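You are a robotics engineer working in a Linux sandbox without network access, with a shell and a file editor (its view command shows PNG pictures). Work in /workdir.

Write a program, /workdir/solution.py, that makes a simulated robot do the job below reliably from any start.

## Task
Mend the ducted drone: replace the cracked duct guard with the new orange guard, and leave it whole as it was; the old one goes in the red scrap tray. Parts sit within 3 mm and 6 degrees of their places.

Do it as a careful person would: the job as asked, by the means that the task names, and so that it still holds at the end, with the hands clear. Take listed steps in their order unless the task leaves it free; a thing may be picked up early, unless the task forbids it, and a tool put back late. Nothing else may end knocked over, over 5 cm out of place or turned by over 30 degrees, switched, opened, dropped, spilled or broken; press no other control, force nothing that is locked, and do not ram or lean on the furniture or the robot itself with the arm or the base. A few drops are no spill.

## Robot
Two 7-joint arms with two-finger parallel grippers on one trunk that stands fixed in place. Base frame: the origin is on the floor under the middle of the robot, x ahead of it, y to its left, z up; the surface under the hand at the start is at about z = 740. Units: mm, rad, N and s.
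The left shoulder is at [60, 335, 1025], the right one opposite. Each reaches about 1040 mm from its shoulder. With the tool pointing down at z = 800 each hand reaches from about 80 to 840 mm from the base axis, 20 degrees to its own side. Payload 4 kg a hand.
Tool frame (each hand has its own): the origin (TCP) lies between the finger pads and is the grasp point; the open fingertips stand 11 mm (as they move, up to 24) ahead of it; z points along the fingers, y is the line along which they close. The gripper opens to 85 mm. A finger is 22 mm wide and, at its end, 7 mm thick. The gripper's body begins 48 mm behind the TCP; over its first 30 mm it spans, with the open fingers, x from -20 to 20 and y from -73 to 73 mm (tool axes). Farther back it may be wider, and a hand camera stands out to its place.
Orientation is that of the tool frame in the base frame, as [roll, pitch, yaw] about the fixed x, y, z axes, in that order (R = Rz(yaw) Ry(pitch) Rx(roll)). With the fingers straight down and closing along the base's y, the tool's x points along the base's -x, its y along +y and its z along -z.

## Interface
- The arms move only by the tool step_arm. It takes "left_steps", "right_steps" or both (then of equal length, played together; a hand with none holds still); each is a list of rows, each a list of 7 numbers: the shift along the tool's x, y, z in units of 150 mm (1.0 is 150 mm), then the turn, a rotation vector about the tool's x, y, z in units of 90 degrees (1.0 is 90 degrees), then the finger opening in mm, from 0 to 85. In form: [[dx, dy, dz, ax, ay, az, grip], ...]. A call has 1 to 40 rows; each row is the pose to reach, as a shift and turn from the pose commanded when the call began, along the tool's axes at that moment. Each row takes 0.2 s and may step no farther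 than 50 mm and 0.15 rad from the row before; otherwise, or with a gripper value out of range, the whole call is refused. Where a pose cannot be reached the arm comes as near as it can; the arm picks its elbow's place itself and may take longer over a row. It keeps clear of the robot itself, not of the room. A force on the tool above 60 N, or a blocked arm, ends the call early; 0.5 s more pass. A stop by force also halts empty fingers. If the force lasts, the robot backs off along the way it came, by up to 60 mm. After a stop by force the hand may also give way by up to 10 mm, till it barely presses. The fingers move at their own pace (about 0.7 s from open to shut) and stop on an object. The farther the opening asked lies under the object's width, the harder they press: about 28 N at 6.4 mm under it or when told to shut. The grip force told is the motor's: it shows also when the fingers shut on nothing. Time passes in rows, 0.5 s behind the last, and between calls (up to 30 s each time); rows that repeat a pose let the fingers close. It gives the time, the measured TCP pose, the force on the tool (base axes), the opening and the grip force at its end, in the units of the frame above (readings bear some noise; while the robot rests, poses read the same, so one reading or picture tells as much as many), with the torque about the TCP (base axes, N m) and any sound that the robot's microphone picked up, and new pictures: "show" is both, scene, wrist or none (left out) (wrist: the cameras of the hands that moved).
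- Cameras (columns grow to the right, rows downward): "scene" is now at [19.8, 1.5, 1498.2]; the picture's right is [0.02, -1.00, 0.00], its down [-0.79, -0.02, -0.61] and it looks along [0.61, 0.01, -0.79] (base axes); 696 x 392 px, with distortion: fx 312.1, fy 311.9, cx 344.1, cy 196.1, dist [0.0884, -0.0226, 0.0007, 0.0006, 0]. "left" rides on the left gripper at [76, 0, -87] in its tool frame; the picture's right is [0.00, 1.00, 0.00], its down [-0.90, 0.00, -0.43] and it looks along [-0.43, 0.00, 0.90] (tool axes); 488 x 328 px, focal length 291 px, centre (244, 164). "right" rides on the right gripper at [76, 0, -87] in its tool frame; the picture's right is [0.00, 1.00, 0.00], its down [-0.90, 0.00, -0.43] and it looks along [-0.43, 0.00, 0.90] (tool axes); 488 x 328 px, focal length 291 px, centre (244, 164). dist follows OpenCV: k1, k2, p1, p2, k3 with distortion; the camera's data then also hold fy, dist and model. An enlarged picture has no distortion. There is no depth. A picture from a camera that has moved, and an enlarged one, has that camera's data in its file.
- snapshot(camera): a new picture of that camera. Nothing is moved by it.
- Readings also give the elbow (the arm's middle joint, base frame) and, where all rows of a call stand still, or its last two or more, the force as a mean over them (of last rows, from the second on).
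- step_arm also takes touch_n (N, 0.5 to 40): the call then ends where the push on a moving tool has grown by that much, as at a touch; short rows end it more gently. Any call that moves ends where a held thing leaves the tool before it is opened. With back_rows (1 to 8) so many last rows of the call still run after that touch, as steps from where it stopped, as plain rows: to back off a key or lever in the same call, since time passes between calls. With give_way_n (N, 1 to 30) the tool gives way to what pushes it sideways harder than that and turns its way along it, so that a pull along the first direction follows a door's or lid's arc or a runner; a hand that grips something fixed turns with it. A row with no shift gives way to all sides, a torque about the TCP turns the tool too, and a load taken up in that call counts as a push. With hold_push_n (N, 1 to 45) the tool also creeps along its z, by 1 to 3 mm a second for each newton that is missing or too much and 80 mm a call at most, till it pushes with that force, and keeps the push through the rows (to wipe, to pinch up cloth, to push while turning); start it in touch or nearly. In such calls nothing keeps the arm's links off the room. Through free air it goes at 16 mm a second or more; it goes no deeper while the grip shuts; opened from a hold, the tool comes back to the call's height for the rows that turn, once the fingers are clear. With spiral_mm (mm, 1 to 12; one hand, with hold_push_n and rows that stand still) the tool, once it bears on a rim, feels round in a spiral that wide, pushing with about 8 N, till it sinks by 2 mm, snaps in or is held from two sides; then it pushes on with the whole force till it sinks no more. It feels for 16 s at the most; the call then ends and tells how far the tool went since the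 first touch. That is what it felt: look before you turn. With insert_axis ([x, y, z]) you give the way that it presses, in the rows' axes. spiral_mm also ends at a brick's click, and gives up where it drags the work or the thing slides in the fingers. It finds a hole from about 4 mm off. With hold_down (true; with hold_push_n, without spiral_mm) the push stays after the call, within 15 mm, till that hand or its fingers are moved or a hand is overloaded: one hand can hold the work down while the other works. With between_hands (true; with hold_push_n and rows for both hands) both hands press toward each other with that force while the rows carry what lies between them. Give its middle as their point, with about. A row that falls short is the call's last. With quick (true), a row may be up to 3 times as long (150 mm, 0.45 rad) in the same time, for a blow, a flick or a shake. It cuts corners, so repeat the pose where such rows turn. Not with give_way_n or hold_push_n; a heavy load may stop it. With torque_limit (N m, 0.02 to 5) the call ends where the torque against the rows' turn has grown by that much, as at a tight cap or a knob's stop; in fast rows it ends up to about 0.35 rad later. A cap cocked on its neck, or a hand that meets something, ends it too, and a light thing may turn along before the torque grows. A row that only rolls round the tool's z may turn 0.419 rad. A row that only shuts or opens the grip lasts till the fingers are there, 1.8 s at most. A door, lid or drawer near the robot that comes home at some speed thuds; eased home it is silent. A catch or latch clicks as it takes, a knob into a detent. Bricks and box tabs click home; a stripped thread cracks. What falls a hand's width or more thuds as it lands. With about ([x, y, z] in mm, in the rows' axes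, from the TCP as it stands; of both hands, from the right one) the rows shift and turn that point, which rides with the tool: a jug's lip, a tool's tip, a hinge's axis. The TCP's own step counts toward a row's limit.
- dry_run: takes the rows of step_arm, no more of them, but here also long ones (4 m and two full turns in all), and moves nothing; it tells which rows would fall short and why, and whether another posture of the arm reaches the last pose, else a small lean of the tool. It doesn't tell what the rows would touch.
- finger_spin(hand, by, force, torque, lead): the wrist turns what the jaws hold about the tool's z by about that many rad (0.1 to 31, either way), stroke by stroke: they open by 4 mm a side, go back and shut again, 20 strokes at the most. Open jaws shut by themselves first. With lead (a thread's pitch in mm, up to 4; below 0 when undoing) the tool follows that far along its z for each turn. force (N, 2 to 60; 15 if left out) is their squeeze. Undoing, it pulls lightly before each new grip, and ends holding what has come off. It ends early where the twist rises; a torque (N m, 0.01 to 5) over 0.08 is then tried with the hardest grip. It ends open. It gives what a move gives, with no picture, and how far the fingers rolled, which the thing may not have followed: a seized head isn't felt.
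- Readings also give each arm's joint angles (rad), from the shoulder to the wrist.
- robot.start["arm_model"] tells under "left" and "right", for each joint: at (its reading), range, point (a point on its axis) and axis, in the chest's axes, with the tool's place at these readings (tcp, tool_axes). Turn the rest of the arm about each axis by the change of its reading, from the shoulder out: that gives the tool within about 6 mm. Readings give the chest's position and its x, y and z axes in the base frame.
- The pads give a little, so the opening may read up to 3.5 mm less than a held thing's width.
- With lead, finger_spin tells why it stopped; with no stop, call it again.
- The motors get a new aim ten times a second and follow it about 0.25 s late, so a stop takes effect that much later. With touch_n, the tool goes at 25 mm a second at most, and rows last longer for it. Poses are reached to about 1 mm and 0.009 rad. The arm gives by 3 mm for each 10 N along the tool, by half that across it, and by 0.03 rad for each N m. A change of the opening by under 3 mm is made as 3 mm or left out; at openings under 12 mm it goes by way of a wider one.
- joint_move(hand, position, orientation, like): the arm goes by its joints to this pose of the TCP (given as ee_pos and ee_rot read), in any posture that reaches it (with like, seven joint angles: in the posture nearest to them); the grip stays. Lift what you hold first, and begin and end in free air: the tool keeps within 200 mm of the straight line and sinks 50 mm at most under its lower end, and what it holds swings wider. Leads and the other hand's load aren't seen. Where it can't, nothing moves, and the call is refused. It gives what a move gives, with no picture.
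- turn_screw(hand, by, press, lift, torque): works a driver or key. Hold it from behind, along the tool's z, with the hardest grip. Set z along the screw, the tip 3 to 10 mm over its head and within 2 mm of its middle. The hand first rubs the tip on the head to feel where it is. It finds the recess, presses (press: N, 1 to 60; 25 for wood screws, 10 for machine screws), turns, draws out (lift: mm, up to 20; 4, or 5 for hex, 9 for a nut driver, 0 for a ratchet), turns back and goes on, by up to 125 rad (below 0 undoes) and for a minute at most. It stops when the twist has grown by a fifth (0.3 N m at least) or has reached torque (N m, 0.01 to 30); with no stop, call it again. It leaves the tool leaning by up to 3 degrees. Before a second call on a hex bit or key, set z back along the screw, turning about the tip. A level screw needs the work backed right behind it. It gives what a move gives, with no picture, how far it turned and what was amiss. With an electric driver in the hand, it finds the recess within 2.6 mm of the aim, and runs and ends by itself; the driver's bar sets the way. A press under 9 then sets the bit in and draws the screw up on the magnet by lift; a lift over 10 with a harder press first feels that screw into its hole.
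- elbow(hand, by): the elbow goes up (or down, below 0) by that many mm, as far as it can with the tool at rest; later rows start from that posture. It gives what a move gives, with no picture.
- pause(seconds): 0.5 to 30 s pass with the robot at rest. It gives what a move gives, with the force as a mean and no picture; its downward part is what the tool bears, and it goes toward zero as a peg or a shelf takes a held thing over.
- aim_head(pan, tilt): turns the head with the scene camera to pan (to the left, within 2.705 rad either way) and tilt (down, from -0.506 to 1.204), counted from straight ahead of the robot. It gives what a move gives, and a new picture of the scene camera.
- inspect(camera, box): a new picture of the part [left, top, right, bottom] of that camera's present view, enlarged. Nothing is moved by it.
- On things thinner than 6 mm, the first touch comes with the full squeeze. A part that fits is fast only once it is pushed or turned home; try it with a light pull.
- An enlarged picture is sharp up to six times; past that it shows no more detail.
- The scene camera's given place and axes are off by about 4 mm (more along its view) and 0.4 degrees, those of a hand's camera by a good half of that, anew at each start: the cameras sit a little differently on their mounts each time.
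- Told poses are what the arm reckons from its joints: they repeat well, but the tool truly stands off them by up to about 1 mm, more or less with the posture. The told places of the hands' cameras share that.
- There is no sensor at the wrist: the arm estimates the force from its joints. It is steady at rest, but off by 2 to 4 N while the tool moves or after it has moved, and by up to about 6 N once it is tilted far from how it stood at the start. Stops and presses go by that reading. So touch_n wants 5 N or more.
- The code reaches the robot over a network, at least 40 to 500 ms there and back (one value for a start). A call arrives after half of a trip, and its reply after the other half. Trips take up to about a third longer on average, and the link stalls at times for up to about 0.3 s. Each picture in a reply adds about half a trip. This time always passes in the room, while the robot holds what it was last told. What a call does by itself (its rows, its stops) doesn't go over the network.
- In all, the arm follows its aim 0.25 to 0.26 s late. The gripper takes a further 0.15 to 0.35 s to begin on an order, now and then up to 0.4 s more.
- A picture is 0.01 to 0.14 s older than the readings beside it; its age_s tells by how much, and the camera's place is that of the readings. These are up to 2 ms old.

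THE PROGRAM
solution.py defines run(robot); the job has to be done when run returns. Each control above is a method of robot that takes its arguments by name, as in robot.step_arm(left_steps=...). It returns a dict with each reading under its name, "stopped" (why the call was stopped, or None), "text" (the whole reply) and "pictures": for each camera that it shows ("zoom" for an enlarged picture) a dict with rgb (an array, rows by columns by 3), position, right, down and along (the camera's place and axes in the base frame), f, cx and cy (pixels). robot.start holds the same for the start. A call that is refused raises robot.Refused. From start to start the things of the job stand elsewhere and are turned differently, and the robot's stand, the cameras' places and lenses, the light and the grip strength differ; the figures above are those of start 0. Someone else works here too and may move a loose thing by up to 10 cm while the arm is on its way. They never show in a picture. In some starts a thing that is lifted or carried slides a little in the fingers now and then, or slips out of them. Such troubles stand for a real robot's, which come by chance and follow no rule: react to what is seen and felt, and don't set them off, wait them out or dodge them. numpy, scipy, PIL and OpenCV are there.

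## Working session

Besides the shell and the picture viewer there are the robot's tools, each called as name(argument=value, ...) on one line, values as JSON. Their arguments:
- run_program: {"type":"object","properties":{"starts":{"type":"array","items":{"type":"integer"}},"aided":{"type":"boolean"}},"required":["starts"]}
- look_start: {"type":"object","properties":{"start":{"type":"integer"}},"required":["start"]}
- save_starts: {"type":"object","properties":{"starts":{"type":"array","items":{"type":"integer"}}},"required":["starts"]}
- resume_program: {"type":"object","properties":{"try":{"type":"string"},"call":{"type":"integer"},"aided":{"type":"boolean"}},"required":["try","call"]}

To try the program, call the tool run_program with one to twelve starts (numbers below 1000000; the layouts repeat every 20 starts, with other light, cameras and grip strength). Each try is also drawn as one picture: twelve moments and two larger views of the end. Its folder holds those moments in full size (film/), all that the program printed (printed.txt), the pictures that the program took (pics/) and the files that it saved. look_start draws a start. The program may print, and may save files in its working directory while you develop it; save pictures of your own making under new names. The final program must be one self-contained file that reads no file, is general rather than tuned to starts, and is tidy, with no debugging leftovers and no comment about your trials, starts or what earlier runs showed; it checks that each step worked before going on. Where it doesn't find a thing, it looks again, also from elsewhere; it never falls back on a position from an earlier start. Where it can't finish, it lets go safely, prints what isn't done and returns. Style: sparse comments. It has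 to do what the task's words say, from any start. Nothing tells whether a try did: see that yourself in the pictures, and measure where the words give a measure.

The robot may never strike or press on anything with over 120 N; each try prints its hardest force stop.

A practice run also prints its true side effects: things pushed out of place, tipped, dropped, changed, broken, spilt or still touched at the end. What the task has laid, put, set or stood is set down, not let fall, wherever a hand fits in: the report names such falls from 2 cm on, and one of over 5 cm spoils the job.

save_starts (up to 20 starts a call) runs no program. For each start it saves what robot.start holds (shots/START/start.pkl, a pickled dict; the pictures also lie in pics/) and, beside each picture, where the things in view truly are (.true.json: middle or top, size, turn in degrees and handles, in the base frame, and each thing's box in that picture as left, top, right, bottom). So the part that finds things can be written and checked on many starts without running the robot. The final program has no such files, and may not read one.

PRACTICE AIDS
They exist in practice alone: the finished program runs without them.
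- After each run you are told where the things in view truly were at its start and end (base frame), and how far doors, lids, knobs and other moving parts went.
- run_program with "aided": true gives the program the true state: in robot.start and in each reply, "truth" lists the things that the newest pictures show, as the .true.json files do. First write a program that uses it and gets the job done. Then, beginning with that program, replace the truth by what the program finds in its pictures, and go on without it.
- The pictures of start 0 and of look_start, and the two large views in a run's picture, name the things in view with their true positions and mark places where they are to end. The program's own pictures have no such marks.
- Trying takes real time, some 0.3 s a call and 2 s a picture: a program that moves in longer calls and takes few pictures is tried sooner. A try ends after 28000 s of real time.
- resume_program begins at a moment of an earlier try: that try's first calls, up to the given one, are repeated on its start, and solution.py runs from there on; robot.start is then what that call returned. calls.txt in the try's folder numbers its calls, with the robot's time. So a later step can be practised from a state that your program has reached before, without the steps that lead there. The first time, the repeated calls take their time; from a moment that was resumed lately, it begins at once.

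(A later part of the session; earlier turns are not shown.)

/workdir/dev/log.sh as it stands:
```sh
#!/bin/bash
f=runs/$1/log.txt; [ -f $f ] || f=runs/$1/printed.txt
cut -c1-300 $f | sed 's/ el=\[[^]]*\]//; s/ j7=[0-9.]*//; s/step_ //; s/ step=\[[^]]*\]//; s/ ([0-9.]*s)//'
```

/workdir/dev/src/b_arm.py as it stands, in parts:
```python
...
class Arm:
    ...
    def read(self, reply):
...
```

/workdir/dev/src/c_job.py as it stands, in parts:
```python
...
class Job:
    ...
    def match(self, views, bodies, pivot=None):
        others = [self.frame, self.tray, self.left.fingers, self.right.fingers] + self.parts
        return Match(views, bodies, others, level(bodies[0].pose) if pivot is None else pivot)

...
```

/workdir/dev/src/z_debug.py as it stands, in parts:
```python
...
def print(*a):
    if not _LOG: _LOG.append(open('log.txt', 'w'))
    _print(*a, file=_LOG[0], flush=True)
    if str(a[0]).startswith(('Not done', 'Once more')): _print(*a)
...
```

run_program(starts=[2,15,4,5,6,7,8,9,11,12,13,14], aided=true)

```text
start 2: the program ran to its end; ended at 329 s after 225 calls; force stops 0; side effects: none; picture: runs/015_start2/film.png
truly, at the start (base frame, mm): orange guard middle [590.0, 238.0, 760.0], turned 159.0 degrees; green propeller middle [715.0, -112.0, 803.0], turned -90.0 degrees; white propeller middle [715.0, -22.0, 803.0], turned -90.0 degrees; green propeller middle [625.0, -22.0, 803.0], turned -90.0 degrees; white propeller middle [625.0, -112.0, 803.0], turned -90.0 degrees; blue camera canopy middle [670.0, -60.0, 815.0], turned -90.0 degrees; cracked duct guard middle [670.0, -60.0, 793.0], turned -90.0 degrees; red scrap tray top [675.0, -310.0, 752.0], turned -90.0 degrees; ducted drone middle [670.0, -60.0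, 778.0], turned -90.0 degrees; red scrap tray middle [675.0, -310.0, 759.0], turned -90.0 degrees; beige repair board middle [705.0, -60.0, 744.0], turned -90.0 degrees
truly, at the end (base frame, mm): orange guard middle [671.0, -60.0, 793.0], turned 180.0 degrees; green propeller middle [716.0, -112.0, 803.0], turned -89.0 degrees; white propeller middle [715.0, -22.0, 803.0], turned -91.0 degrees; green propeller middle [625.0, -22.0, 803.0], turned -90.0 degrees; white propeller middle [625.0, -112.0, 803.0], turned -90.0 degrees; blue camera canopy middle [670.0, -60.0, 815.0], turned -90.0 degrees; cracked duct guard middle [678.0, -309.0, 764.0], turned -90.0 degrees; red scrap tray top [675.0, -310.0, 752.0], turned -90.0 degrees; green swab tube middle [525.0, 655.0, 780.0], turned -90.0 degrees; red scrap tray middle [675.0, -310.0, 759.0], turned -90.0 degrees; blue spray bottle middle [525.0, 720.0, 787.0], turned -90.0 degrees

start 15: the program ran to its end; ended at 663 s after 349 calls; force stops 0; side effects: none; picture: runs/015_start15/film.png
truly, at the start (base frame, mm): orange guard middle [603.0, 81.0, 760.0], turned -158.0 degrees; green propeller middle [665.0, -162.0, 803.0], turned -90.0 degrees; white propeller middle [665.0, -72.0, 803.0], turned -90.0 degrees; green propeller middle [575.0, -72.0, 803.0], turned -90.0 degrees; white propeller middle [575.0, -162.0, 803.0], turned -90.0 degrees; blue camera canopy middle [620.0, -110.0, 815.0], turned -90.0 degrees; cracked duct guard middle [620.0, -110.0, 793.0], turned -90.0 degrees; red scrap tray top [625.0, -360.0, 752.0], turned -90.0 degrees; red scrap tray middle [625.0, -360.0, 759.0], turned -90.0 degrees; ducted drone middle [620.0, -110.0, 778.0], turned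 -90.0 degrees; beige repair board middle [655.0, -110.0, 744.0], turned -90.0 degrees
truly, at the end (base frame, mm): orange guard middle [621.0, -110.0, 793.0], turned -180.0 degrees; green propeller middle [666.0, -161.0, 803.0], turned -90.0 degrees; white propeller middle [666.0, -71.0, 803.0], turned -90.0 degrees; green propeller middle [576.0, -71.0, 803.0], turned -90.0 degrees; white propeller middle [576.0, -161.0, 803.0], turned -90.0 degrees; blue camera canopy middle [621.0, -109.0, 815.0], turned -90.0 degrees; cracked duct guard middle [628.0, -359.0, 764.0], turned -90.0 degrees; red scrap tray top [625.0, -360.0, 752.0], turned -90.0 degrees; green swab tube middle [475.0, 605.0, 780.0], turned -90.0 degrees; red scrap tray middle [625.0, -360.0, 759.0], turned -90.0 degrees; blue spray bottle middle [475.0, 670.0, 787.0], turned -90.0 degrees; ducted drone middle [621.0, -109.0, 778.0], turned -90.0 degrees
Once more, as the drone cannot be made out from close by
Once more, as the drone cannot be made out from close by

start 4: the program ran to its end; ended at 96 s after 79 calls; force stops 0; side effects: none; picture: runs/015_start4/film.png
truly, at the start (base frame, mm): orange guard middle [568.0, 157.0, 760.0], turned 136.0 degrees; green propeller middle [715.0, -112.0, 803.0], turned -90.0 degrees; white propeller middle [715.0, -22.0, 803.0], turned -90.0 degrees; green propeller middle [625.0, -22.0, 803.0], turned -90.0 degrees; white propeller middle [625.0, -112.0, 803.0], turned -90.0 degrees; blue camera canopy middle [670.0, -60.0, 815.0], turned -90.0 degrees; cracked duct guard middle [670.0, -60.0, 793.0], turned -90.0 degrees; red scrap tray top [675.0, -310.0, 752.0], turned -90.0 degrees; red scrap tray middle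 [675.0, -310.0, 759.0], turned -90.0 degrees; ducted drone middle [670.0, -60.0, 778.0], turned -90.0 degrees; beige repair board middle [705.0, -60.0, 744.0], turned -90.0 degrees
truly, at the end (base frame, mm): orange guard middle [568.0, 157.0, 760.0], turned 136.0 degrees; green propeller middle [715.0, -112.0, 803.0], turned -90.0 degrees; white propeller middle [715.0, -22.0, 803.0], turned -90.0 degrees; green propeller middle [625.0, -22.0, 803.0], turned -90.0 degrees; white propeller middle [625.0, -112.0, 803.0], turned -90.0 degrees; blue camera canopy middle [670.0, -60.0, 815.0], turned -90.0 degrees; cracked duct guard middle [670.0, -60.0, 793.0], turned -90.0 degrees; red scrap tray top [675.0, -310.0, 752.0], turned -90.0 degrees; ducted drone middle [670.0, -60.0, 778.0], turned -90.0 degrees; beige repair board middle [705.0, -60.0, 744.0], turned -90.0 degrees; red scrap tray middle [675.0, -310.0, 759.0], turned -90.0 degrees; drone leaflet middle [990.0, 35.0, 873.0], turned -85.0 degrees; green swab tube middle [525.0, 655.0, 780.0], turned -90.0 degrees; blue spray bottle middle [525.0, 720.0, 787.0], turned -90.0 degrees
Once more, as the canopy cannot be made out from close by
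Once more, as the canopy cannot be made out from close by
Once more, as the canopy cannot be made out from close by
Once more, as the right hand does not reach its place
Not done: the canopy could not be brought to its place

start 5: the program ran to its end; ended at 316 s after 187 calls; force stops 0; side effects: d body was pushed out of place; d guard is still touched; picture: runs/015_start5/film.png
truly, at the start (base frame, mm): orange guard middle [591.0, 230.0, 760.0], turned -49.0 degrees; green propeller middle [715.0, -62.0, 803.0], turned -90.0 degrees; white propeller middle [715.0, 28.0, 803.0], turned -90.0 degrees; green propeller middle [625.0, 28.0, 803.0], turned -90.0 degrees; white propeller middle [625.0, -62.0, 803.0], turned -90.0 degrees; blue camera canopy middle [670.0, -10.0, 815.0], turned -90.0 degrees; cracked duct guard middle [670.0, -10.0, 793.0], turned -90.0 degrees; red scrap tray top [675.0, -260.0, 752.0], turned -90.0 degrees; red scrap tray middle [675.0, -260.0, 759.0], turned -90.0 degrees; ducted drone middle [670.0, -10.0, 778.0], turned -90.0 degrees; beige repair board middle [705.0, -10.0, 744.0], turned -90.0 degrees
truly, at the end (base frame, mm): orange guard middle [674.0, -114.0, 888.0], turned -123.0 degrees; green propeller middle [472.0, 97.0, 748.0], turned -90.0 degrees; white propeller middle [463.0, -202.0, 748.0], turned -91.0 degrees; green propeller middle [483.0, 17.0, 748.0], turned -90.0 degrees; white propeller middle [483.0, -123.0, 748.0], turned -90.0 degrees; blue camera canopy middle [482.0, -45.0, 754.0], turned -89.0 degrees; cracked duct guard middle [667.0, -332.0, 764.0], turned -101.0 degrees; red scrap tray top [664.0, -334.0, 752.0], turned -101.0 degrees; ducted drone middle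 [707.0, -153.0, 778.0], turned -128.0 degrees; beige repair board middle [705.0, -10.0, 744.0], turned -90.0 degrees; red scrap tray middle [664.0, -334.0, 759.0], turned -101.0 degrees; drone leaflet middle [982.0, 115.0, 873.0], turned -94.0 degrees
Once more, as the cracked guard is no longer well held
Once more, as the drone cannot be made out from close by
Once more, as the drone cannot be made out from close by
Once more, as the drone cannot be made out from close by
Once more, as the drone cannot be made out from close by
Not done: the orange guard could not be brought to its place

start 6: the program ran to its end; ended at 357 s after 223 calls; force stops 0; side effects: none; picture: runs/015_start6/film.png
truly, at the start (base frame, mm): orange guard middle [591.0, 291.0, 760.0], turned 137.0 degrees; green propeller middle [615.0, -12.0, 803.0], turned -90.0 degrees; white propeller middle [615.0, 78.0, 803.0], turned -90.0 degrees; green propeller middle [525.0, 78.0, 803.0], turned -90.0 degrees; white propeller middle [525.0, -12.0, 803.0], turned -90.0 degrees; blue camera canopy middle [570.0, 40.0, 815.0], turned -90.0 degrees; cracked duct guard middle [570.0, 40.0, 793.0], turned -90.0 degrees; red scrap tray top [575.0, -210.0, 752.0], turned -90.0 degrees; red scrap tray middle [575.0, -210.0, 759.0], turned -90.0 degrees; ducted drone middle [570.0, 40.0, 778.0], turned -90.0 degrees; beige repair board middle [605.0, 40.0, 744.0], turned -90.0 degrees; drone leaflet middle [898.0, -27.0, 873.0], turned -88.0 degrees
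truly, at the end (base frame, mm): orange guard middle [571.0, 40.0, 793.0], turned 90.0 degrees; green propeller middle [615.0, -12.0, 803.0], turned -90.0 degrees; white propeller middle [615.0, 78.0, 803.0], turned -90.0 degrees; green propeller middle [525.0, 78.0, 803.0], turned -90.0 degrees; white propeller middle [525.0, -12.0, 803.0], turned -90.0 degrees; blue camera canopy middle [570.0, 40.0, 815.0], turned -90.0 degrees; cracked duct guard middle [578.0, -209.0, 764.0], turned -89.0 degrees; red scrap tray top [575.0, -210.0, 752.0], turned -90.0 degrees; red scrap tray middle [575.0, -210.0, 759.0], turned -90.0 degrees; green swab tube middle [425.0, 755.0, 780.0], turned -90.0 degrees; ducted drone middle [570.0, 40.0, 778.0], turned -90.0 degrees

start 7: the program ran to its end; ended at 351 s after 229 calls; force stops 0; side effects: none; picture: runs/015_start7/film.png
truly, at the start (base frame, mm): orange guard middle [549.0, 249.0, 760.0], turned 139.0 degrees; green propeller middle [615.0, -62.0, 803.0], turned -90.0 degrees; white propeller middle [615.0, 28.0, 803.0], turned -90.0 degrees; green propeller middle [525.0, 28.0, 803.0], turned -90.0 degrees; white propeller middle [525.0, -62.0, 803.0], turned -90.0 degrees; blue camera canopy middle [570.0, -10.0, 815.0], turned -90.0 degrees; cracked duct guard middle [570.0, -10.0, 793.0], turned -90.0 degrees; red scrap tray top [575.0, -260.0, 752.0], turned -90.0 degrees; red scrap tray middle [575.0, -260.0, 759.0], turned -90.0 degrees; ducted drone middle [570.0, -10.0, 778.0], turned -90.0 degrees; beige repair board middle [605.0, -10.0, 744.0], turned -90.0 degrees; drone leaflet middle [901.0, 42.0, 873.0], turned -95.0 degrees
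truly, at the end (base frame, mm): orange guard middle [571.0, -10.0, 793.0], turned 90.0 degrees; green propeller middle [616.0, -61.0, 803.0], turned -90.0 degrees; white propeller middle [615.0, 29.0, 803.0], turned -90.0 degrees; green propeller middle [525.0, 29.0, 803.0], turned -90.0 degrees; white propeller middle [525.0, -61.0, 803.0], turned -90.0 degrees; blue camera canopy middle [570.0, -9.0, 815.0], turned -90.0 degrees; cracked duct guard middle [577.0, -259.0, 764.0], turned -90.0 degrees; red scrap tray top [575.0, -260.0, 752.0], turned -90.0 degrees; red scrap tray middle [575.0, -260.0, 759.0], turned -90.0 degrees; green swab tube middle [425.0, 705.0, 780.0], turned -90.0 degrees

start 8: the program ran to its end; ended at 371 s after 257 calls; force stops 0; side effects: none; picture: runs/015_start8/film.png
truly, at the start (base frame, mm): orange guard middle [519.0, 364.0, 760.0], turned -121.0 degrees; green propeller middle [615.0, -12.0, 803.0], turned -90.0 degrees; white propeller middle [615.0, 78.0, 803.0], turned -90.0 degrees; green propeller middle [525.0, 78.0, 803.0], turned -90.0 degrees; white propeller middle [525.0, -12.0, 803.0], turned -90.0 degrees; blue camera canopy middle [570.0, 40.0, 815.0], turned -90.0 degrees; cracked duct guard middle [570.0, 40.0, 793.0], turned -90.0 degrees; red scrap tray top [575.0, -210.0, 752.0], turned -90.0 degrees; red scrap tray middle [575.0, -210.0, 759.0], turned -90.0 degrees; ducted drone middle [570.0, 40.0, 778.0], turned -90.0 degrees; beige repair board middle [605.0, 40.0, 744.0], turned -90.0 degrees
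truly, at the end (base frame, mm): orange guard middle [571.0, 40.0, 793.0], turned -180.0 degrees; green propeller middle [615.0, -12.0, 803.0], turned -90.0 degrees; white propeller middle [615.0, 78.0, 803.0], turned -90.0 degrees; green propeller middle [525.0, 78.0, 803.0], turned -90.0 degrees; white propeller middle [525.0, -12.0, 803.0], turned -90.0 degrees; blue camera canopy middle [570.0, 40.0, 815.0], turned -90.0 degrees; cracked duct guard middle [578.0, -209.0, 764.0], turned -89.0 degrees; red scrap tray top [575.0, -210.0, 752.0], turned -90.0 degrees; red scrap tray middle [575.0, -210.0, 759.0], turned -90.0 degrees; green swab tube middle [425.0, 755.0, 780.0], turned -90.0 degrees

start 9: the program ran to its end; ended at 390 s after 244 calls; force stops 0; side effects: none; picture: runs/015_start9/film.png
truly, at the start (base frame, mm): orange guard middle [597.0, 242.0, 760.0], turned -45.0 degrees; green propeller middle [615.0, -62.0, 803.0], turned -90.0 degrees; white propeller middle [615.0, 28.0, 803.0], turned -90.0 degrees; green propeller middle [525.0, 28.0, 803.0], turned -90.0 degrees; white propeller middle [525.0, -62.0, 803.0], turned -90.0 degrees; blue camera canopy middle [570.0, -10.0, 815.0], turned -90.0 degrees; cracked duct guard middle [570.0, -10.0, 793.0], turned -90.0 degrees; red scrap tray top [575.0, -260.0, 752.0], turned -90.0 degrees; red scrap tray middle [575.0, -260.0, 759.0], turned -90.0 degrees; ducted drone middle [570.0, -10.0, 778.0], turned -90.0 degrees; beige repair board middle [605.0, -10.0, 744.0], turned -90.0 degrees
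truly, at the end (base frame, mm): orange guard middle [571.0, -10.0, 793.0], turned -90.0 degrees; green propeller middle [615.0, -61.0, 803.0], turned -90.0 degrees; white propeller middle [615.0, 29.0, 803.0], turned -90.0 degrees; green propeller middle [525.0, 29.0, 803.0], turned -90.0 degrees; white propeller middle [525.0, -61.0, 803.0], turned -90.0 degrees; blue camera canopy middle [570.0, -9.0, 815.0], turned -90.0 degrees; cracked duct guard middle [577.0, -259.0, 764.0], turned -90.0 degrees; red scrap tray top [575.0, -260.0, 752.0], turned -90.0 degrees; red scrap tray middle [575.0, -260.0, 759.0], turned -90.0 degrees; green swab tube middle [425.0, 705.0, 780.0], turned -90.0 degrees; blue spray bottle middle [425.0, 770.0, 787.0], turned -90.0 degrees

start 11: the program ran to its end; ended at 401 s after 244 calls; force stops 0; side effects: none; picture: runs/015_start11/film.png
truly, at the start (base frame, mm): orange guard middle [564.0, 201.0, 760.0], turned -143.0 degrees; green propeller middle [665.0, -112.0, 803.0], turned -90.0 degrees; white propeller middle [665.0, -22.0, 803.0], turned -90.0 degrees; green propeller middle [575.0, -22.0, 803.0], turned -90.0 degrees; white propeller middle [575.0, -112.0, 803.0], turned -90.0 degrees; blue camera canopy middle [620.0, -60.0, 815.0], turned -90.0 degrees; cracked duct guard middle [620.0, -60.0, 793.0], turned -90.0 degrees; red scrap tray top [625.0, -310.0, 752.0], turned -90.0 degrees; red scrap tray middle [625.0, -310.0, 759.0], turned -90.0 degrees; ducted drone middle [620.0, -60.0, 778.0], turned -90.0 degrees; beige repair board middle [655.0, -60.0, 744.0], turned -90.0 degrees
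truly, at the end (base frame, mm): orange guard middle [621.0, -60.0, 793.0], turned -180.0 degrees; green propeller middle [665.0, -111.0, 803.0], turned -90.0 degrees; white propeller middle [665.0, -21.0, 803.0], turned -90.0 degrees; green propeller middle [575.0, -21.0, 803.0], turned -90.0 degrees; white propeller middle [575.0, -111.0, 803.0], turned -90.0 degrees; blue camera canopy middle [620.0, -60.0, 815.0], turned -89.0 degrees; cracked duct guard middle [612.0, -309.0, 764.0], turned -90.0 degrees; red scrap tray top [625.0, -310.0, 752.0], turned -90.0 degrees; red scrap tray middle [625.0, -310.0, 759.0], turned -90.0 degrees; green swab tube middle [475.0, 655.0, 780.0], turned -90.0 degrees; blue spray bottle middle [475.0, 720.0, 787.0], turned -90.0 degrees

start 12: the program ran to its end; ended at 336 s after 231 calls; force stops 0; side effects: none; picture: runs/015_start12/film.png
truly, at the start (base frame, mm): orange guard middle [598.0, 270.0, 760.0], turned 170.0 degrees; green propeller middle [665.0, -112.0, 803.0], turned -90.0 degrees; white propeller middle [665.0, -22.0, 803.0], turned -90.0 degrees; green propeller middle [575.0, -22.0, 803.0], turned -90.0 degrees; white propeller middle [575.0, -112.0, 803.0], turned -90.0 degrees; blue camera canopy middle [620.0, -60.0, 815.0], turned -90.0 degrees; cracked duct guard middle [620.0, -60.0, 793.0], turned -90.0 degrees; red scrap tray top [625.0, -310.0, 752.0], turned -90.0 degrees; ducted drone middle [620.0, -60.0, 778.0], turned -90.0 degrees; red scrap tray middle [625.0, -310.0, 759.0], turned -90.0 degrees; beige repair board middle [655.0, -60.0, 744.0], turned -90.0 degrees
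truly, at the end (base frame, mm): orange guard middle [621.0, -60.0, 793.0], turned -180.0 degrees; green propeller middle [665.0, -111.0, 803.0], turned -90.0 degrees; white propeller middle [665.0, -21.0, 803.0], turned -90.0 degrees; green propeller middle [575.0, -21.0, 803.0], turned -90.0 degrees; white propeller middle [576.0, -111.0, 803.0], turned -90.0 degrees; blue camera canopy middle [620.0, -59.0, 815.0], turned -89.0 degrees; cracked duct guard middle [628.0, -309.0, 764.0], turned -90.0 degrees; red scrap tray top [625.0, -310.0, 752.0], turned -90.0 degrees; red scrap tray middle [625.0, -310.0, 759.0], turned -90.0 degrees; green swab tube middle [475.0, 655.0, 780.0], turned -90.0 degrees; blue spray bottle middle [475.0, 720.0, 787.0], turned -90.0 degrees

start 13: the program ran to its end; ended at 357 s after 240 calls; force stops 0; side effects: none; picture: runs/015_start13/film.png
truly, at the start (base frame, mm): orange guard middle [530.0, 287.0, 760.0], turned -112.0 degrees; green propeller middle [615.0, -62.0, 803.0], turned -90.0 degrees; white propeller middle [615.0, 28.0, 803.0], turned -90.0 degrees; green propeller middle [525.0, 28.0, 803.0], turned -90.0 degrees; white propeller middle [525.0, -62.0, 803.0], turned -90.0 degrees; blue camera canopy middle [570.0, -10.0, 815.0], turned -90.0 degrees; cracked duct guard middle [570.0, -10.0, 793.0], turned -90.0 degrees; red scrap tray top [575.0, -260.0, 752.0], turned -90.0 degrees; ducted drone middle [570.0, -10.0, 778.0], turned -90.0 degrees; red scrap tray middle [575.0, -260.0, 759.0], turned -90.0 degrees; beige repair board middle [605.0, -10.0, 744.0], turned -90.0 degrees
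truly, at the end (base frame, mm): orange guard middle [571.0, -10.0, 793.0], turned -90.0 degrees; green propeller middle [615.0, -62.0, 803.0], turned -90.0 degrees; white propeller middle [615.0, 28.0, 803.0], turned -90.0 degrees; green propeller middle [525.0, 28.0, 803.0], turned -90.0 degrees; white propeller middle [525.0, -62.0, 803.0], turned -90.0 degrees; blue camera canopy middle [570.0, -10.0, 815.0], turned -90.0 degrees; cracked duct guard middle [576.0, -260.0, 764.0], turned -90.0 degrees; red scrap tray top [575.0, -260.0, 752.0], turned -90.0 degrees; red scrap tray middle [575.0, -260.0, 759.0], turned -90.0 degrees; green swab tube middle [425.0, 705.0, 780.0], turned -90.0 degrees; blue spray bottle middle [425.0, 770.0, 787.0], turned -90.0 degrees

start 14: the program ran to its end; ended at 359 s after 246 calls; force stops 0; side effects: none; picture: runs/015_start14/film.png
truly, at the start (base frame, mm): orange guard middle [624.0, 287.0, 760.0], turned 76.0 degrees; green propeller middle [615.0, -62.0, 803.0], turned -90.0 degrees; white propeller middle [615.0, 28.0, 803.0], turned -90.0 degrees; green propeller middle [525.0, 28.0, 803.0], turned -90.0 degrees; white propeller middle [525.0, -62.0, 803.0], turned -90.0 degrees; blue camera canopy middle [570.0, -10.0, 815.0], turned -90.0 degrees; cracked duct guard middle [570.0, -10.0, 793.0], turned -90.0 degrees; red scrap tray top [575.0, -260.0, 752.0], turned -90.0 degrees; ducted drone middle [570.0, -10.0, 778.0], turned -90.0 degrees; beige repair board middle [605.0, -10.0, 744.0], turned -90.0 degrees; red scrap tray middle [575.0, -260.0, 759.0], turned -90.0 degrees; drone leaflet middle [879.0, 89.0, 873.0], turned -88.0 degrees
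truly, at the end (base frame, mm): orange guard middle [571.0, -10.0, 793.0], turned 90.0 degrees; green propeller middle [615.0, -61.0, 803.0], turned -90.0 degrees; white propeller middle [615.0, 29.0, 803.0], turned -90.0 degrees; green propeller middle [525.0, 29.0, 803.0], turned -90.0 degrees; white propeller middle [525.0, -61.0, 803.0], turned -90.0 degrees; blue camera canopy middle [571.0, -9.0, 815.0], turned -89.0 degrees; cracked duct guard middle [578.0, -259.0, 764.0], turned -90.0 degrees; red scrap tray top [575.0, -260.0, 752.0], turned -90.0 degrees; red scrap tray middle [575.0, -260.0, 759.0], turned -90.0 degrees; green swab tube middle [425.0, 705.0, 780.0], turned -90.0 degrees
```

```bash
cd /workdir; dev/log.sh 015_start5 | sed -n '/== pick right cracked/,/== pick left orange/p' | cut -c1-220 | head -60
```

```text
== pick right cracked guard
#101 t=178.3 r rows=10 p=[626.8, -11.1, 846.4] F=[-1.2, -0.9, -0.5] op=38.4 gf=0.0 
   m40 @102 drone+1 q=0.62 [670.24, -10.34, 780.67, -0.1, 0.44] TRUE [670.0, -10.0] z=748.0 yaw=-90.0 tilt=0
   m41 @102 cracked guard+0 q=0.66 [670.29, -10.34, 780.7, -0.12, 0.51] TRUE [670.0, -10.0] z=781.0 yaw=-90.0 tilt=0
#103 t=180.2 r rows=1 p=[625.7, -10.6, 832.0] F=[-1.5, -1.3, 0.4] op=38.4 gf=0.1 
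#104 t=182.8 r rows=5 p=[624.7, -9.4, 812.0] F=[-1.6, -0.4, -0.1] op=38.4 gf=0.0 
#105 t=183.8 r rows=1 p=[624.8, -9.5, 812.2] F=[-1.6, -0.2, 0.0] op=38.4 gf=0.1 
#106 t=184.8 r rows=1 p=[625.8, -10.6, 812.4] F=[-0.3, -0.2, -1.0] op=38.4 gf=0.1 
#107 t=185.8 r rows=1 p=[625.5, -10.3, 812.3] F=[-0.6, -0.8, -1.0] op=38.4 gf=0.2 
#108 t=188.3 r rows=6 p=[625.4, -10.3, 812.4] F=[-0.1, -0.7, -1.0] op=25.2 gf=32.8 
== pull_off right cracked guard
#109 t=191.3 r rows=11 p=[625.5, -10.4, 819.3] F=[-1.2, 0.6, -1.7] op=25.2 gf=32.6 
#110 t=192.9 r rows=4 p=[625.3, -10.4, 834.1] F=[-0.3, 0.2, -2.6] op=25.2 gf=32.8 
== scrap right cracked guard
#111 t=196.8 r rows=15 p=[614.2, -257.0, 840.8] F=[-8.2, 4.7, 2.8] op=26.5 gf=33.0 
   m42 @112 cracked guard+0 q=0.15 [657.48, -254.32, 806.3, 2.21, 1.01] TRUE [657.0, -252.0] z=789.0 yaw=-85.0 tilt=5
   m43 @112 cracked guard+0 q=0.64 [655.2, -252.76, 798.22, 4.43, 4.47] TRUE [657.0, -252.0] z=789.0 yaw=-85.0 tilt=5
   m44 @112 cracked guard+0 q=0.64 [655.2, -252.76, 798.22, 4.43, 4.47] TRUE [657.0, -252.0] z=789.0 yaw=-85.0 tilt=5
   m45 @112 cracked guard+0 q=0.64 [655.2, -252.76, 798.22, 4.43, 4.47] TRUE [657.0, -252.0] z=789.0 yaw=-85.0 tilt=5
   m46 @112 scrap tray+0 q=0.46 [660.36, -261.62, 748.67, -0.07, 0.03] TRUE [663.0, -329.0] z=748.0 yaw=-99.0 tilt=0
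#113 t=202.6 r rows=1 p=[621.4, -268.1, 845.9] F=[-1.2, -0.8, -1.4] op=26.0 gf=32.1 
   m47 @114 cracked guard+0 q=0.37 [665.85, -271.02, 805.12, -2.79, 2.59] TRUE [666.0, -271.0] z=800.0 yaw=-94.0 tilt=3
   m48 @114 cracked guard+0 q=0.37 [665.85, -271.02, 805.12, -2.79, 2.59] TRUE [666.0, -271.0] z=800.0 yaw=-94.0 tilt=3
   m49 @114 cracked guard+0 q=0.37 [665.85, -271.02, 805.12, -2.79, 2.59] TRUE [666.0, -271.0] z=800.0 yaw=-94.0 tilt=3
   m50 @114 cracked guard+0 q=0.37 [665.85, -271.02, 805.12, -2.79, 2.59] TRUE [666.0, -271.0] z=800.0 yaw=-94.0 tilt=3
!! Trouble in scrap : the cracked guard is no longer well held
Once more, as the cracked guard is no longer well held
== recover cracked guard [([666.0, -271.0, 817.0], [800.0, 834.0], -94.0, 3)]
#116 t=209.3 r rows=4 p=[620.4, -266.8, 861.3] F=[-1.5, -0.7, -1.9] op=26.0 gf=32.5 
== scrap right cracked guard
#117 t=210.4 r rows=1 p=[616.0, -261.1, 849.1] F=[-0.7, -1.3, -0.6] op=26.0 gf=33.1 
   m51 @118 cracked guard+0 q=0.40 [660.82, -261.02, 807.6, -0.92, 3.01] TRUE [660.0, -262.0] z=800.0 yaw=-92.0 tilt=4
   m52 @118 cracked guard+0 q=0.40 [660.82, -261.02, 807.6, -0.92, 3.01] TRUE [660.0, -262.0] z=800.0 yaw=-92.0 tilt=4
   m53 @118 cracked guard+0 q=0.41 [659.46, -262.23, 806.61, -1.72, 1.85] TRUE [660.0, -262.0] z=800.0 yaw=-92.0 tilt=4
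   m54 @118 cracked guard+0 q=0.41 [659.46, -262.23, 806.61, -1.72, 1.85] TRUE [660.0, -262.0] z=800.0 yaw=-92.0 tilt=4
   m55 @118 scrap tray+0 q=0.00 [660.36, -261.62, 748.67, -0.07, 0.0] TRUE [664.0, -334.0] z=748.0 yaw=-101.0 tilt=0
#119 t=218.2 r rows=15 p=[336.3, -377.9, 862.5] F=[-0.8, -0.8, -1.8] op=26.0 gf=32.8 
#120 t=219.6 elbow r rows=0 p=[336.7, -377.9, 862.5] F=[-1.0, -0.7, -1.1] op=26.0 gf=32.7  right hand out of reach, approached as far as the arm can: row 1
== search scrap tray
   m56 @121 scrap tray+0 q=0.93 [653.57, -337.74, 754.15, -11.32, 0.38] TRUE [664.0, -334.0] z=748.0 yaw=-101.0 tilt=0
#122 t=225.9 r rows=14 p=[610.0, -327.4, 850.1] F=[-2.1, -0.8, -1.0] op=25.2 gf=32.9 
   m57 @123 cracked guard+0 q=0.70 [652.53, -338.92, 804.92, -12.69, 4.68] TRUE [654.0, -338.0] z=795.0 yaw=-102.0 tilt=5
   m58 @123 scrap tray+0 q=0.89 [666.38, -334.3, 747.78, -10.63, 0.52] TRUE [664.0, -334.0] z=748.0 yaw=-101.0 tilt=0
== set_down right 
#124 t=228.4 r rows=4 p=[620.2, -324.4, 797.5] F=[-1.4, -1.1, -0.4] op=25.2 gf=33.1 
#125 t=230.1 r rows=4 p=[619.8, -324.6, 793.4] F=[-1.2, -1.2, 0.5] op=25.2 gf=32.7 
== let_go right
#126 t=232.3 r rows=5 p=[619.6, -324.8, 793.0] F=[-0.8, -0.9, -1.1] op=38.0 gf=0.0 
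#127 t=233.7 r rows=3 p=[619.5, -324.8, 827.2] F=[-1.1, -0.2, -2.4] op=38.0 gf=0.1 
   m59 @128 cracked guard+0 q=0.77 [666.53, -333.43, 751.65, -10.71, 0.34] TRUE [667.0, -332.0] z=752.0 yaw=-101.0 tilt=0
#129 t=237.5 r rows=10 p=[399.7, -379.6, 999.9] F=[-0.9, 0.4, -1.3] op=38.0 gf=0.0 
== pick left orange guard
```

```bash
cd /workdir; dev/log.sh 015_start4 | cut -c1-200 | sed -n '1,45p'
```

```text
#1 t=2.1 elbow l rows=0 p=[514.7, 175.2, 1018.3] F=[0.2, 0.3, 0.6] op=85.0 gf=0.0  left hand out of reach, approached as far as the arm can: row 1
#2 t=4.5 l rows=6 p=[399.5, 379.6, 1000.0] F=[0.7, -0.9, -1.1] op=85.0 gf=0.1 
#3 t=6.9 l rows=5 p=[399.8, 379.4, 1000.1] F=[0.7, -0.9, -1.3] op=50.4 gf=0.0 
   m1 @4 fingers+0 q=0.97 [399.08, 379.76, 1005.27, 179.97, 179.88] 
#5 t=9.5 elbow r rows=0 p=[515.5, -345.5, 1011.4] F=[-1.1, 0.8, 0.1] op=85.0 gf=0.0-2.889  right hand out of reach, approached as far as the arm can: row 1
#6 t=11.2 r rows=4 p=[399.1, -380.3, 999.6] F=[-0.6, 1.0, -0.8] op=85.0 gf=0.0-2.875 
#7 t=13.6 r rows=5 p=[399.6, -380.1, 999.5] F=[-0.4, 1.0, -0.8] op=50.4 gf=0.1-2.875 
   m2 @8 fingers+0 q=0.97 [398.61, -380.86, 1002.94, -179.91, 179.85] 
== search drone
   m3 @10 drone+1 q=0.49 [675.42, -61.13, 778.61, 0.28, 0.07] 
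== search scrap tray
   m4 @11 scrap tray+0 q=0.99 [673.93, -305.23, 755.39, -0.42, 1.47] TRUE [675.0, -310.0] z=748.0 yaw=-90.0 tilt=0
== search orange guard
   m5 @12 orange guard+0 q=0.77 [572.23, 155.45, 745.79, -43.46, 0.16] TRUE [568.0, 157.0] z=748.0 yaw=136.0 tilt=0
#14 t=27.1 r rows=11 p=[661.0, -78.7, 910.3] F=[-0.2, 1.0, -0.1] op=85.0 gf=0.0-3.067  right hand out of reach, approached as far as the arm can: row 11 (row 11: joint 7 at its end (1 is at the should
   m6 @15 drone+1 q=0.50 [669.56, -60.18, 779.25, -0.2, 0.28] TRUE [670.0, -60.0] z=748.0 yaw=-90.0 tilt=0
   m7 @15 drone+0 q=0.26 [669.69, -60.28, 778.83, -0.16, 0.34] TRUE [670.0, -60.0] z=748.0 yaw=-90.0 tilt=0
#16 t=29.0 r rows=1 p=[661.2, -77.4, 910.3] F=[-0.3, 0.9, 0.2] op=85.0 gf=0.1-3.07  right hand out of reach, approached as far as the arm can: row 1 (row 1: joint 7 at its end (1 is at the shoulder); 
   m8 @17 drone+1 q=0.50 [669.56, -59.85, 779.54, -0.22, 0.26] TRUE [670.0, -60.0] z=748.0 yaw=-90.0 tilt=0
   m9 @17 drone+0 q=0.27 [669.69, -59.9, 779.15, -0.04, 0.29] TRUE [670.0, -60.0] z=748.0 yaw=-90.0 tilt=0
#18 t=31.1 r rows=1 p=[662.8, -69.3, 908.4] F=[-0.1, 0.5, -0.3] op=85.0 gf=0.0-3.061  right hand out of reach, approached as far as the arm can: row 1 (row 1: joint 7 at its end (1 is at the shoulder)
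   m10 @19 drone+1 q=0.53 [669.35, -60.02, 779.26, -0.2, 0.26] TRUE [670.0, -60.0] z=748.0 yaw=-90.0 tilt=0
   m11 @19 drone+0 q=0.25 [669.41, -60.05, 778.85, -0.06, 0.18] TRUE [670.0, -60.0] z=748.0 yaw=-90.0 tilt=0
   m12 @20 canopy+0 q=0.75 [669.0, -60.04, 800.68, -0.81, 0.15] TRUE [670.0, -60.0] z=801.0 yaw=-90.0 tilt=0
   m13 @20 green propeller+0 q=0.00 [624.2, -104.79, 793.49, -0.2, 0.26] TRUE [625.0, -22.0] z=795.0 yaw=-90.0 tilt=0
   m14 @20 white propeller+0 q=0.73 [624.01, -104.77, 794.69, 29.7, 0.25] TRUE [625.0, -112.0] z=795.0 yaw=-90.0 tilt=0
   m15 @20 green propeller+0 q=0.78 [624.61, -14.84, 793.23, 29.94, 0.33] TRUE [625.0, -22.0] z=795.0 yaw=-90.0 tilt=0
   m16 @20 white propeller+0 q=0.00 [624.52, -14.8, 793.1, -0.2, 0.26] TRUE [715.0, -22.0] z=795.0 yaw=-90.0 tilt=0
   m17 @20 green propeller+0 q=0.65 [714.15, -105.25, 793.84, 30.21, 0.27] TRUE [715.0, -112.0] z=795.0 yaw=-90.0 tilt=0
   m18 @20 white propeller+0 q=0.30 [714.48, -105.19, 793.26, 6.6, 0.2] TRUE [715.0, -22.0] z=795.0 yaw=-90.0 tilt=0
   m19 @20 green propeller+0 q=0.00 [714.52, -15.12, 793.04, -0.2, 0.26] TRUE [625.0, -22.0] z=795.0 yaw=-90.0 tilt=0
   m20 @20 white propeller+0 q=0.69 [714.28, -15.22, 793.65, 29.6, 0.29] TRUE [715.0, -22.0] z=795.0 yaw=-90.0 tilt=0
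== pick right canopy
#21 t=37.0 r rows=3 p=[663.5, -66.9, 901.3] F=[0.7, 0.2, 0.3] op=50.4 gf=0.0-3.061  right hand out of reach, approached as far as the arm can: row 1 (row 1: joint 7 at its end (1 is at the shoulder); 
   m21 @22 drone+6 q=0.69 [669.38, -60.02, 779.44, -0.22, 0.24] TRUE [670.0, -60.0] z=748.0 yaw=-90.0 tilt=0
   m22 @22 canopy+0 q=0.78 [669.4, -59.89, 800.08, -0.4, 0.05] TRUE [670.0, -60.0] z=801.0 yaw=-90.0 tilt=0
#23 t=39.0 r rows=3 p=[663.1, -65.7, 896.9] F=[1.2, -0.3, 1.6] op=50.0 gf=0.1-3.061  right hand out of reach, approached as far as the arm can: row 1 (row 1: joint 7 at its end (1 is at the shoulder);
   m23 @24 drone+6 q=0.69 [669.48, -59.99, 779.54, -0.23, 0.26] TRUE [670.0, -60.0] z=748.0 yaw=-90.0 tilt=0
   m24 @24 canopy+0 q=0.74 [669.56, -59.85, 800.18, -0.5, 0.06] TRUE [670.0, -60.0] z=801.0 yaw=-90.0 tilt=0
#25 t=40.9 r rows=2 p=[663.1, -65.0, 893.6] F=[-0.1, -0.2, 1.9] op=50.4 gf=0.2-3.06  right hand out of reach, approached as far as the arm can: row 1 (row 1: joint 7 at its end (1 is at the shoulder);
   m25 @26 drone+6 q=0.68 [669.53, -59.88, 779.51, -0.21, 0.26] TRUE [670.0, -60.0] z=748.0 yaw=-90.0 tilt=0
   m26 @26 canopy+0 q=0.77 [669.48, -59.78, 800.35, -0.36, 0.01] TRUE [670.0, -60.0] z=801.0 yaw=-90.0 tilt=0
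#27 t=42.8 r rows=2 p=[663.0, -63.5, 890.0] F=[-0.5, -0.6, 2.1] op=50.0 gf=0.1-3.06  right hand out of reach, approached as far as the arm can: row 1 (row 1: joint 7 at its end (1 is at the shoulder);
   m27 @28 drone+6 q=0.69 [669.68, -60.09, 779.34, -0.22, 0.23] TRUE [670.0, -60.0] z=748.0 yaw=-90.0 tilt=0
   m28 @28 canopy+0 q=0.78 [669.64, -59.97, 800.11, -0.43, 0.01] TRUE [670.0, -60.0] z=801.0 yaw=-90.0 tilt=0
```

```bash
cd /workdir; dev/log.sh 015_start15 | grep -n -E "Once|== (fit|pick|search)" | sed -n '8,40p' | tr '\n' ';'; echo; dev/log.sh 015_start15 | sed -n '/== fit left orange/,$p' | cut -c1-170 | sed -n '1,24p'; cat > dev/slides.py <<'EOF'
import sys,re,glob
for d in sys.argv[1:]:
    L=open(d+'/log.txt').read().split('\n'); ctx=''; last={}
    for l in L:
        if l.startswith('== ') and l.split()[1] in('pick','park','scrap','fit'): ctx=l[3:]
        m=re.match(r'\s+m(\d+) @(\d+) (.*)\+0 q=([\d.]+) (\[.*?\]) step=(\[.*?\])',l)
        if m and not ctx.startswith('pick') and ctx.endswith(m[3]):
            last[m[2]]=(ctx,m[1],float(m[4]),eval(m[6]),l.split('TRUE')[-1][:50])
    for k,(c,n,q,s,t) in last.items():
        if max(map(abs,s[:3]))>2.2 or max(map(abs,s[3:]))>3 or q<0.58: print(d[5:],c,'m'+n,'@'+k,q,s,t)
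EOF
python dev/slides.py runs/015_start{2,15,6,7,8,9,11,12,13,14}
```

```text
125:== pick right white propeller;151:== pick right cracked guard;178:== pick left orange guard;185:== fit left orange guard;200:== pick right white propeller;207:== fit right white propeller;219:== pick right green propeller;230:== fit right green propeller;244:== pick right green propeller;251:== fit right green propeller;269:== pick right white propeller;279:== fit right white propeller;285:== search drone;292:== search drone;299:== search drone;306:== search drone;313:== search drone;316:Once more, as the drone cannot be made out from close by;319:== fit right white propeller;325:== search drone;332:== search drone;339:== search drone;346:== search drone;353:== search drone;356:Once more, as the drone cannot be made out from close by;359:== fit right white propeller;367:== search drone;392:== search drone;414:== search drone;438:== pick right canopy;445:== fit right canopy;
== fit left orange guard
#130 t=243.0 l rows=13 p=[575.4, -109.1, 838.1] F=[0.6, -1.3, 0.6] op=25.2 gf=31.5 
   m51 @131 orange guard+0 q=0.66 [620.89, -108.77, 806.32, 0.33, 0.41] TRUE [621.0, -108.0] z=806.0 yaw=-180.0 tilt=0
   m52 @131 drone+0 q=0.52 [620.67, -110.21, 779.73, 0.2, 0.07] TRUE [620.0, -110.0] z=748.0 yaw=-90.0 tilt=0
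#132 t=245.2 l rows=1 p=[575.4, -110.5, 827.0] F=[0.3, 0.2, -1.3] op=25.2 gf=32.0 
#133 t=248.7 l rows=13 p=[575.3, -110.5, 814.3] F=[0.8, -1.3, -0.7] op=25.2 gf=31.7 
   m53 @134 orange guard+0 q=0.62 [620.35, -110.06, 781.86, 0.29, 0.73] TRUE [621.0, -110.0] z=781.0 yaw=-180.0 tilt=1
   m54 @134 orange guard+0 q=0.62 [620.35, -110.06, 781.86, 0.29, 0.73] TRUE [621.0, -110.0] z=781.0 yaw=-180.0 tilt=1
   m55 @134 orange guard+0 q=0.62 [620.35, -110.06, 781.86, 0.29, 0.73] TRUE [621.0, -110.0] z=781.0 yaw=-180.0 tilt=1
   m56 @134 orange guard+0 q=0.62 [620.35, -110.06, 781.86, 0.29, 0.73] TRUE [621.0, -110.0] z=781.0 yaw=-180.0 tilt=1
#135 t=255.0 l rows=7 p=[575.2, -110.6, 812.6] F=[-2.9, 0.0, 4.0] op=25.2 gf=32.0 
== let_go left
#136 t=257.9 l rows=5 p=[575.2, -110.5, 812.6] F=[0.6, -2.9, 0.0] op=38.0 gf=0.1 
#137 t=259.4 l rows=3 p=[575.9, -110.9, 843.3] F=[-0.5, -1.6, -0.4] op=38.4 gf=0.0 
#138 t=263.8 l rows=17 p=[398.3, 380.2, 999.7] F=[1.6, -1.2, -1.2] op=38.0 gf=0.1 
== pick right white propeller
#139 t=267.9 r rows=16 p=[360.9, -184.9, 797.9] F=[0.2, 1.9, 2.3] op=26.0 gf=0.1 
   m57 @140 white propeller+0 q=0.79 [361.65, -185.2, 740.1, 29.38, 0.39] TRUE [362.0, -193.0] z=740.0 yaw=-91.0 tilt=0
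#141 t=270.1 r rows=2 p=[361.8, -185.1, 783.3] F=[0.3, 1.3, 2.2] op=26.0 gf=0.0 
#142 t=271.6 r rows=3 p=[361.9, -185.4, 771.3] F=[0.9, 2.4, 1.6] op=26.0 gf=0.0 
#143 t=272.7 r rows=1 p=[362.1, -185.3, 771.5] F=[0.9, 2.4, 1.7] op=26.0 gf=0.1 
#144 t=275.2 r rows=6 p=[362.1, -185.3, 771.5] F=[1.0, 2.3, 1.7] op=12.0 gf=31.7 
== fit right white propeller
#145 t=280.3 r rows=21 p=[665.9, -65.1, 843.4] F=[-0.8, 1.4, 2.5] op=12.0 gf=32.4 
015_start15 park right green propeller m30 @63 0.72 [-0.48, -0.18, 1.09, 0.62, 1.38, -11.92]  [434.0, -273.0] z=764.0 yaw=-78.0 tilt=1 (1.3s)
015_start15 park right white propeller m40 @101 0.69 [-0.39, 0.1, 0.68, 0.07, 0.95, 14.54]  [361.0, -192.0] z=764.0 yaw=-105.0 tilt=2 (0.8s)
015_start15 fit right white propeller m105 @271 0.74 [-0.31, -0.52, 0.54, 0.65, -0.05, 15.43]  [572.0, -167.0] z=812.0 yaw=-106.0 tilt=1 (0.5s)
015_start6 fit left orange guard m47 @116 0.74 [-0.01, -0.01, 6.48, -0.03, 2.1, -0.04]  [570.0, 40.0] z=792.0 yaw=90.0 tilt=2 (1.4s)
015_start8 park left white propeller m37 @103 0.66 [-0.03, 0.03, 1.1, -0.45, 0.24, 8.73]  [379.0, 206.0] z=764.0 yaw=-99.0 tilt=0 (0.6s)
015_start9 fit right green propeller m56 @160 0.78 [0.86, 0.24, -1.89, 0.39, -0.2, -18.35]  [616.0, -61.0] z=813.0 yaw=-72.0 tilt=1 (0.9s)
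015_start12 park right white propeller m41 @91 0.6 [-0.37, -0.42, 0.45, 0.39, 4.6, -0.14]  [410.0, -252.0] z=762.0 yaw=-90.0 tilt=5 (2.2s)
015_start13 park right canopy m19 @27 0.81 [-0.79, -0.06, 6.45, -0.28, -0.2, 0.12]  [385.0, -43.0] z=760.0 yaw=-90.0 tilt=1 (0.2s)
015_start13 scrap right cracked guard m39 @108 0.66 [0.07, -0.32, 5.0, 0.1, 1.86, -0.29]  [573.0, -261.0] z=799.0 yaw=-90.0 tilt=2 (0.3s)
```

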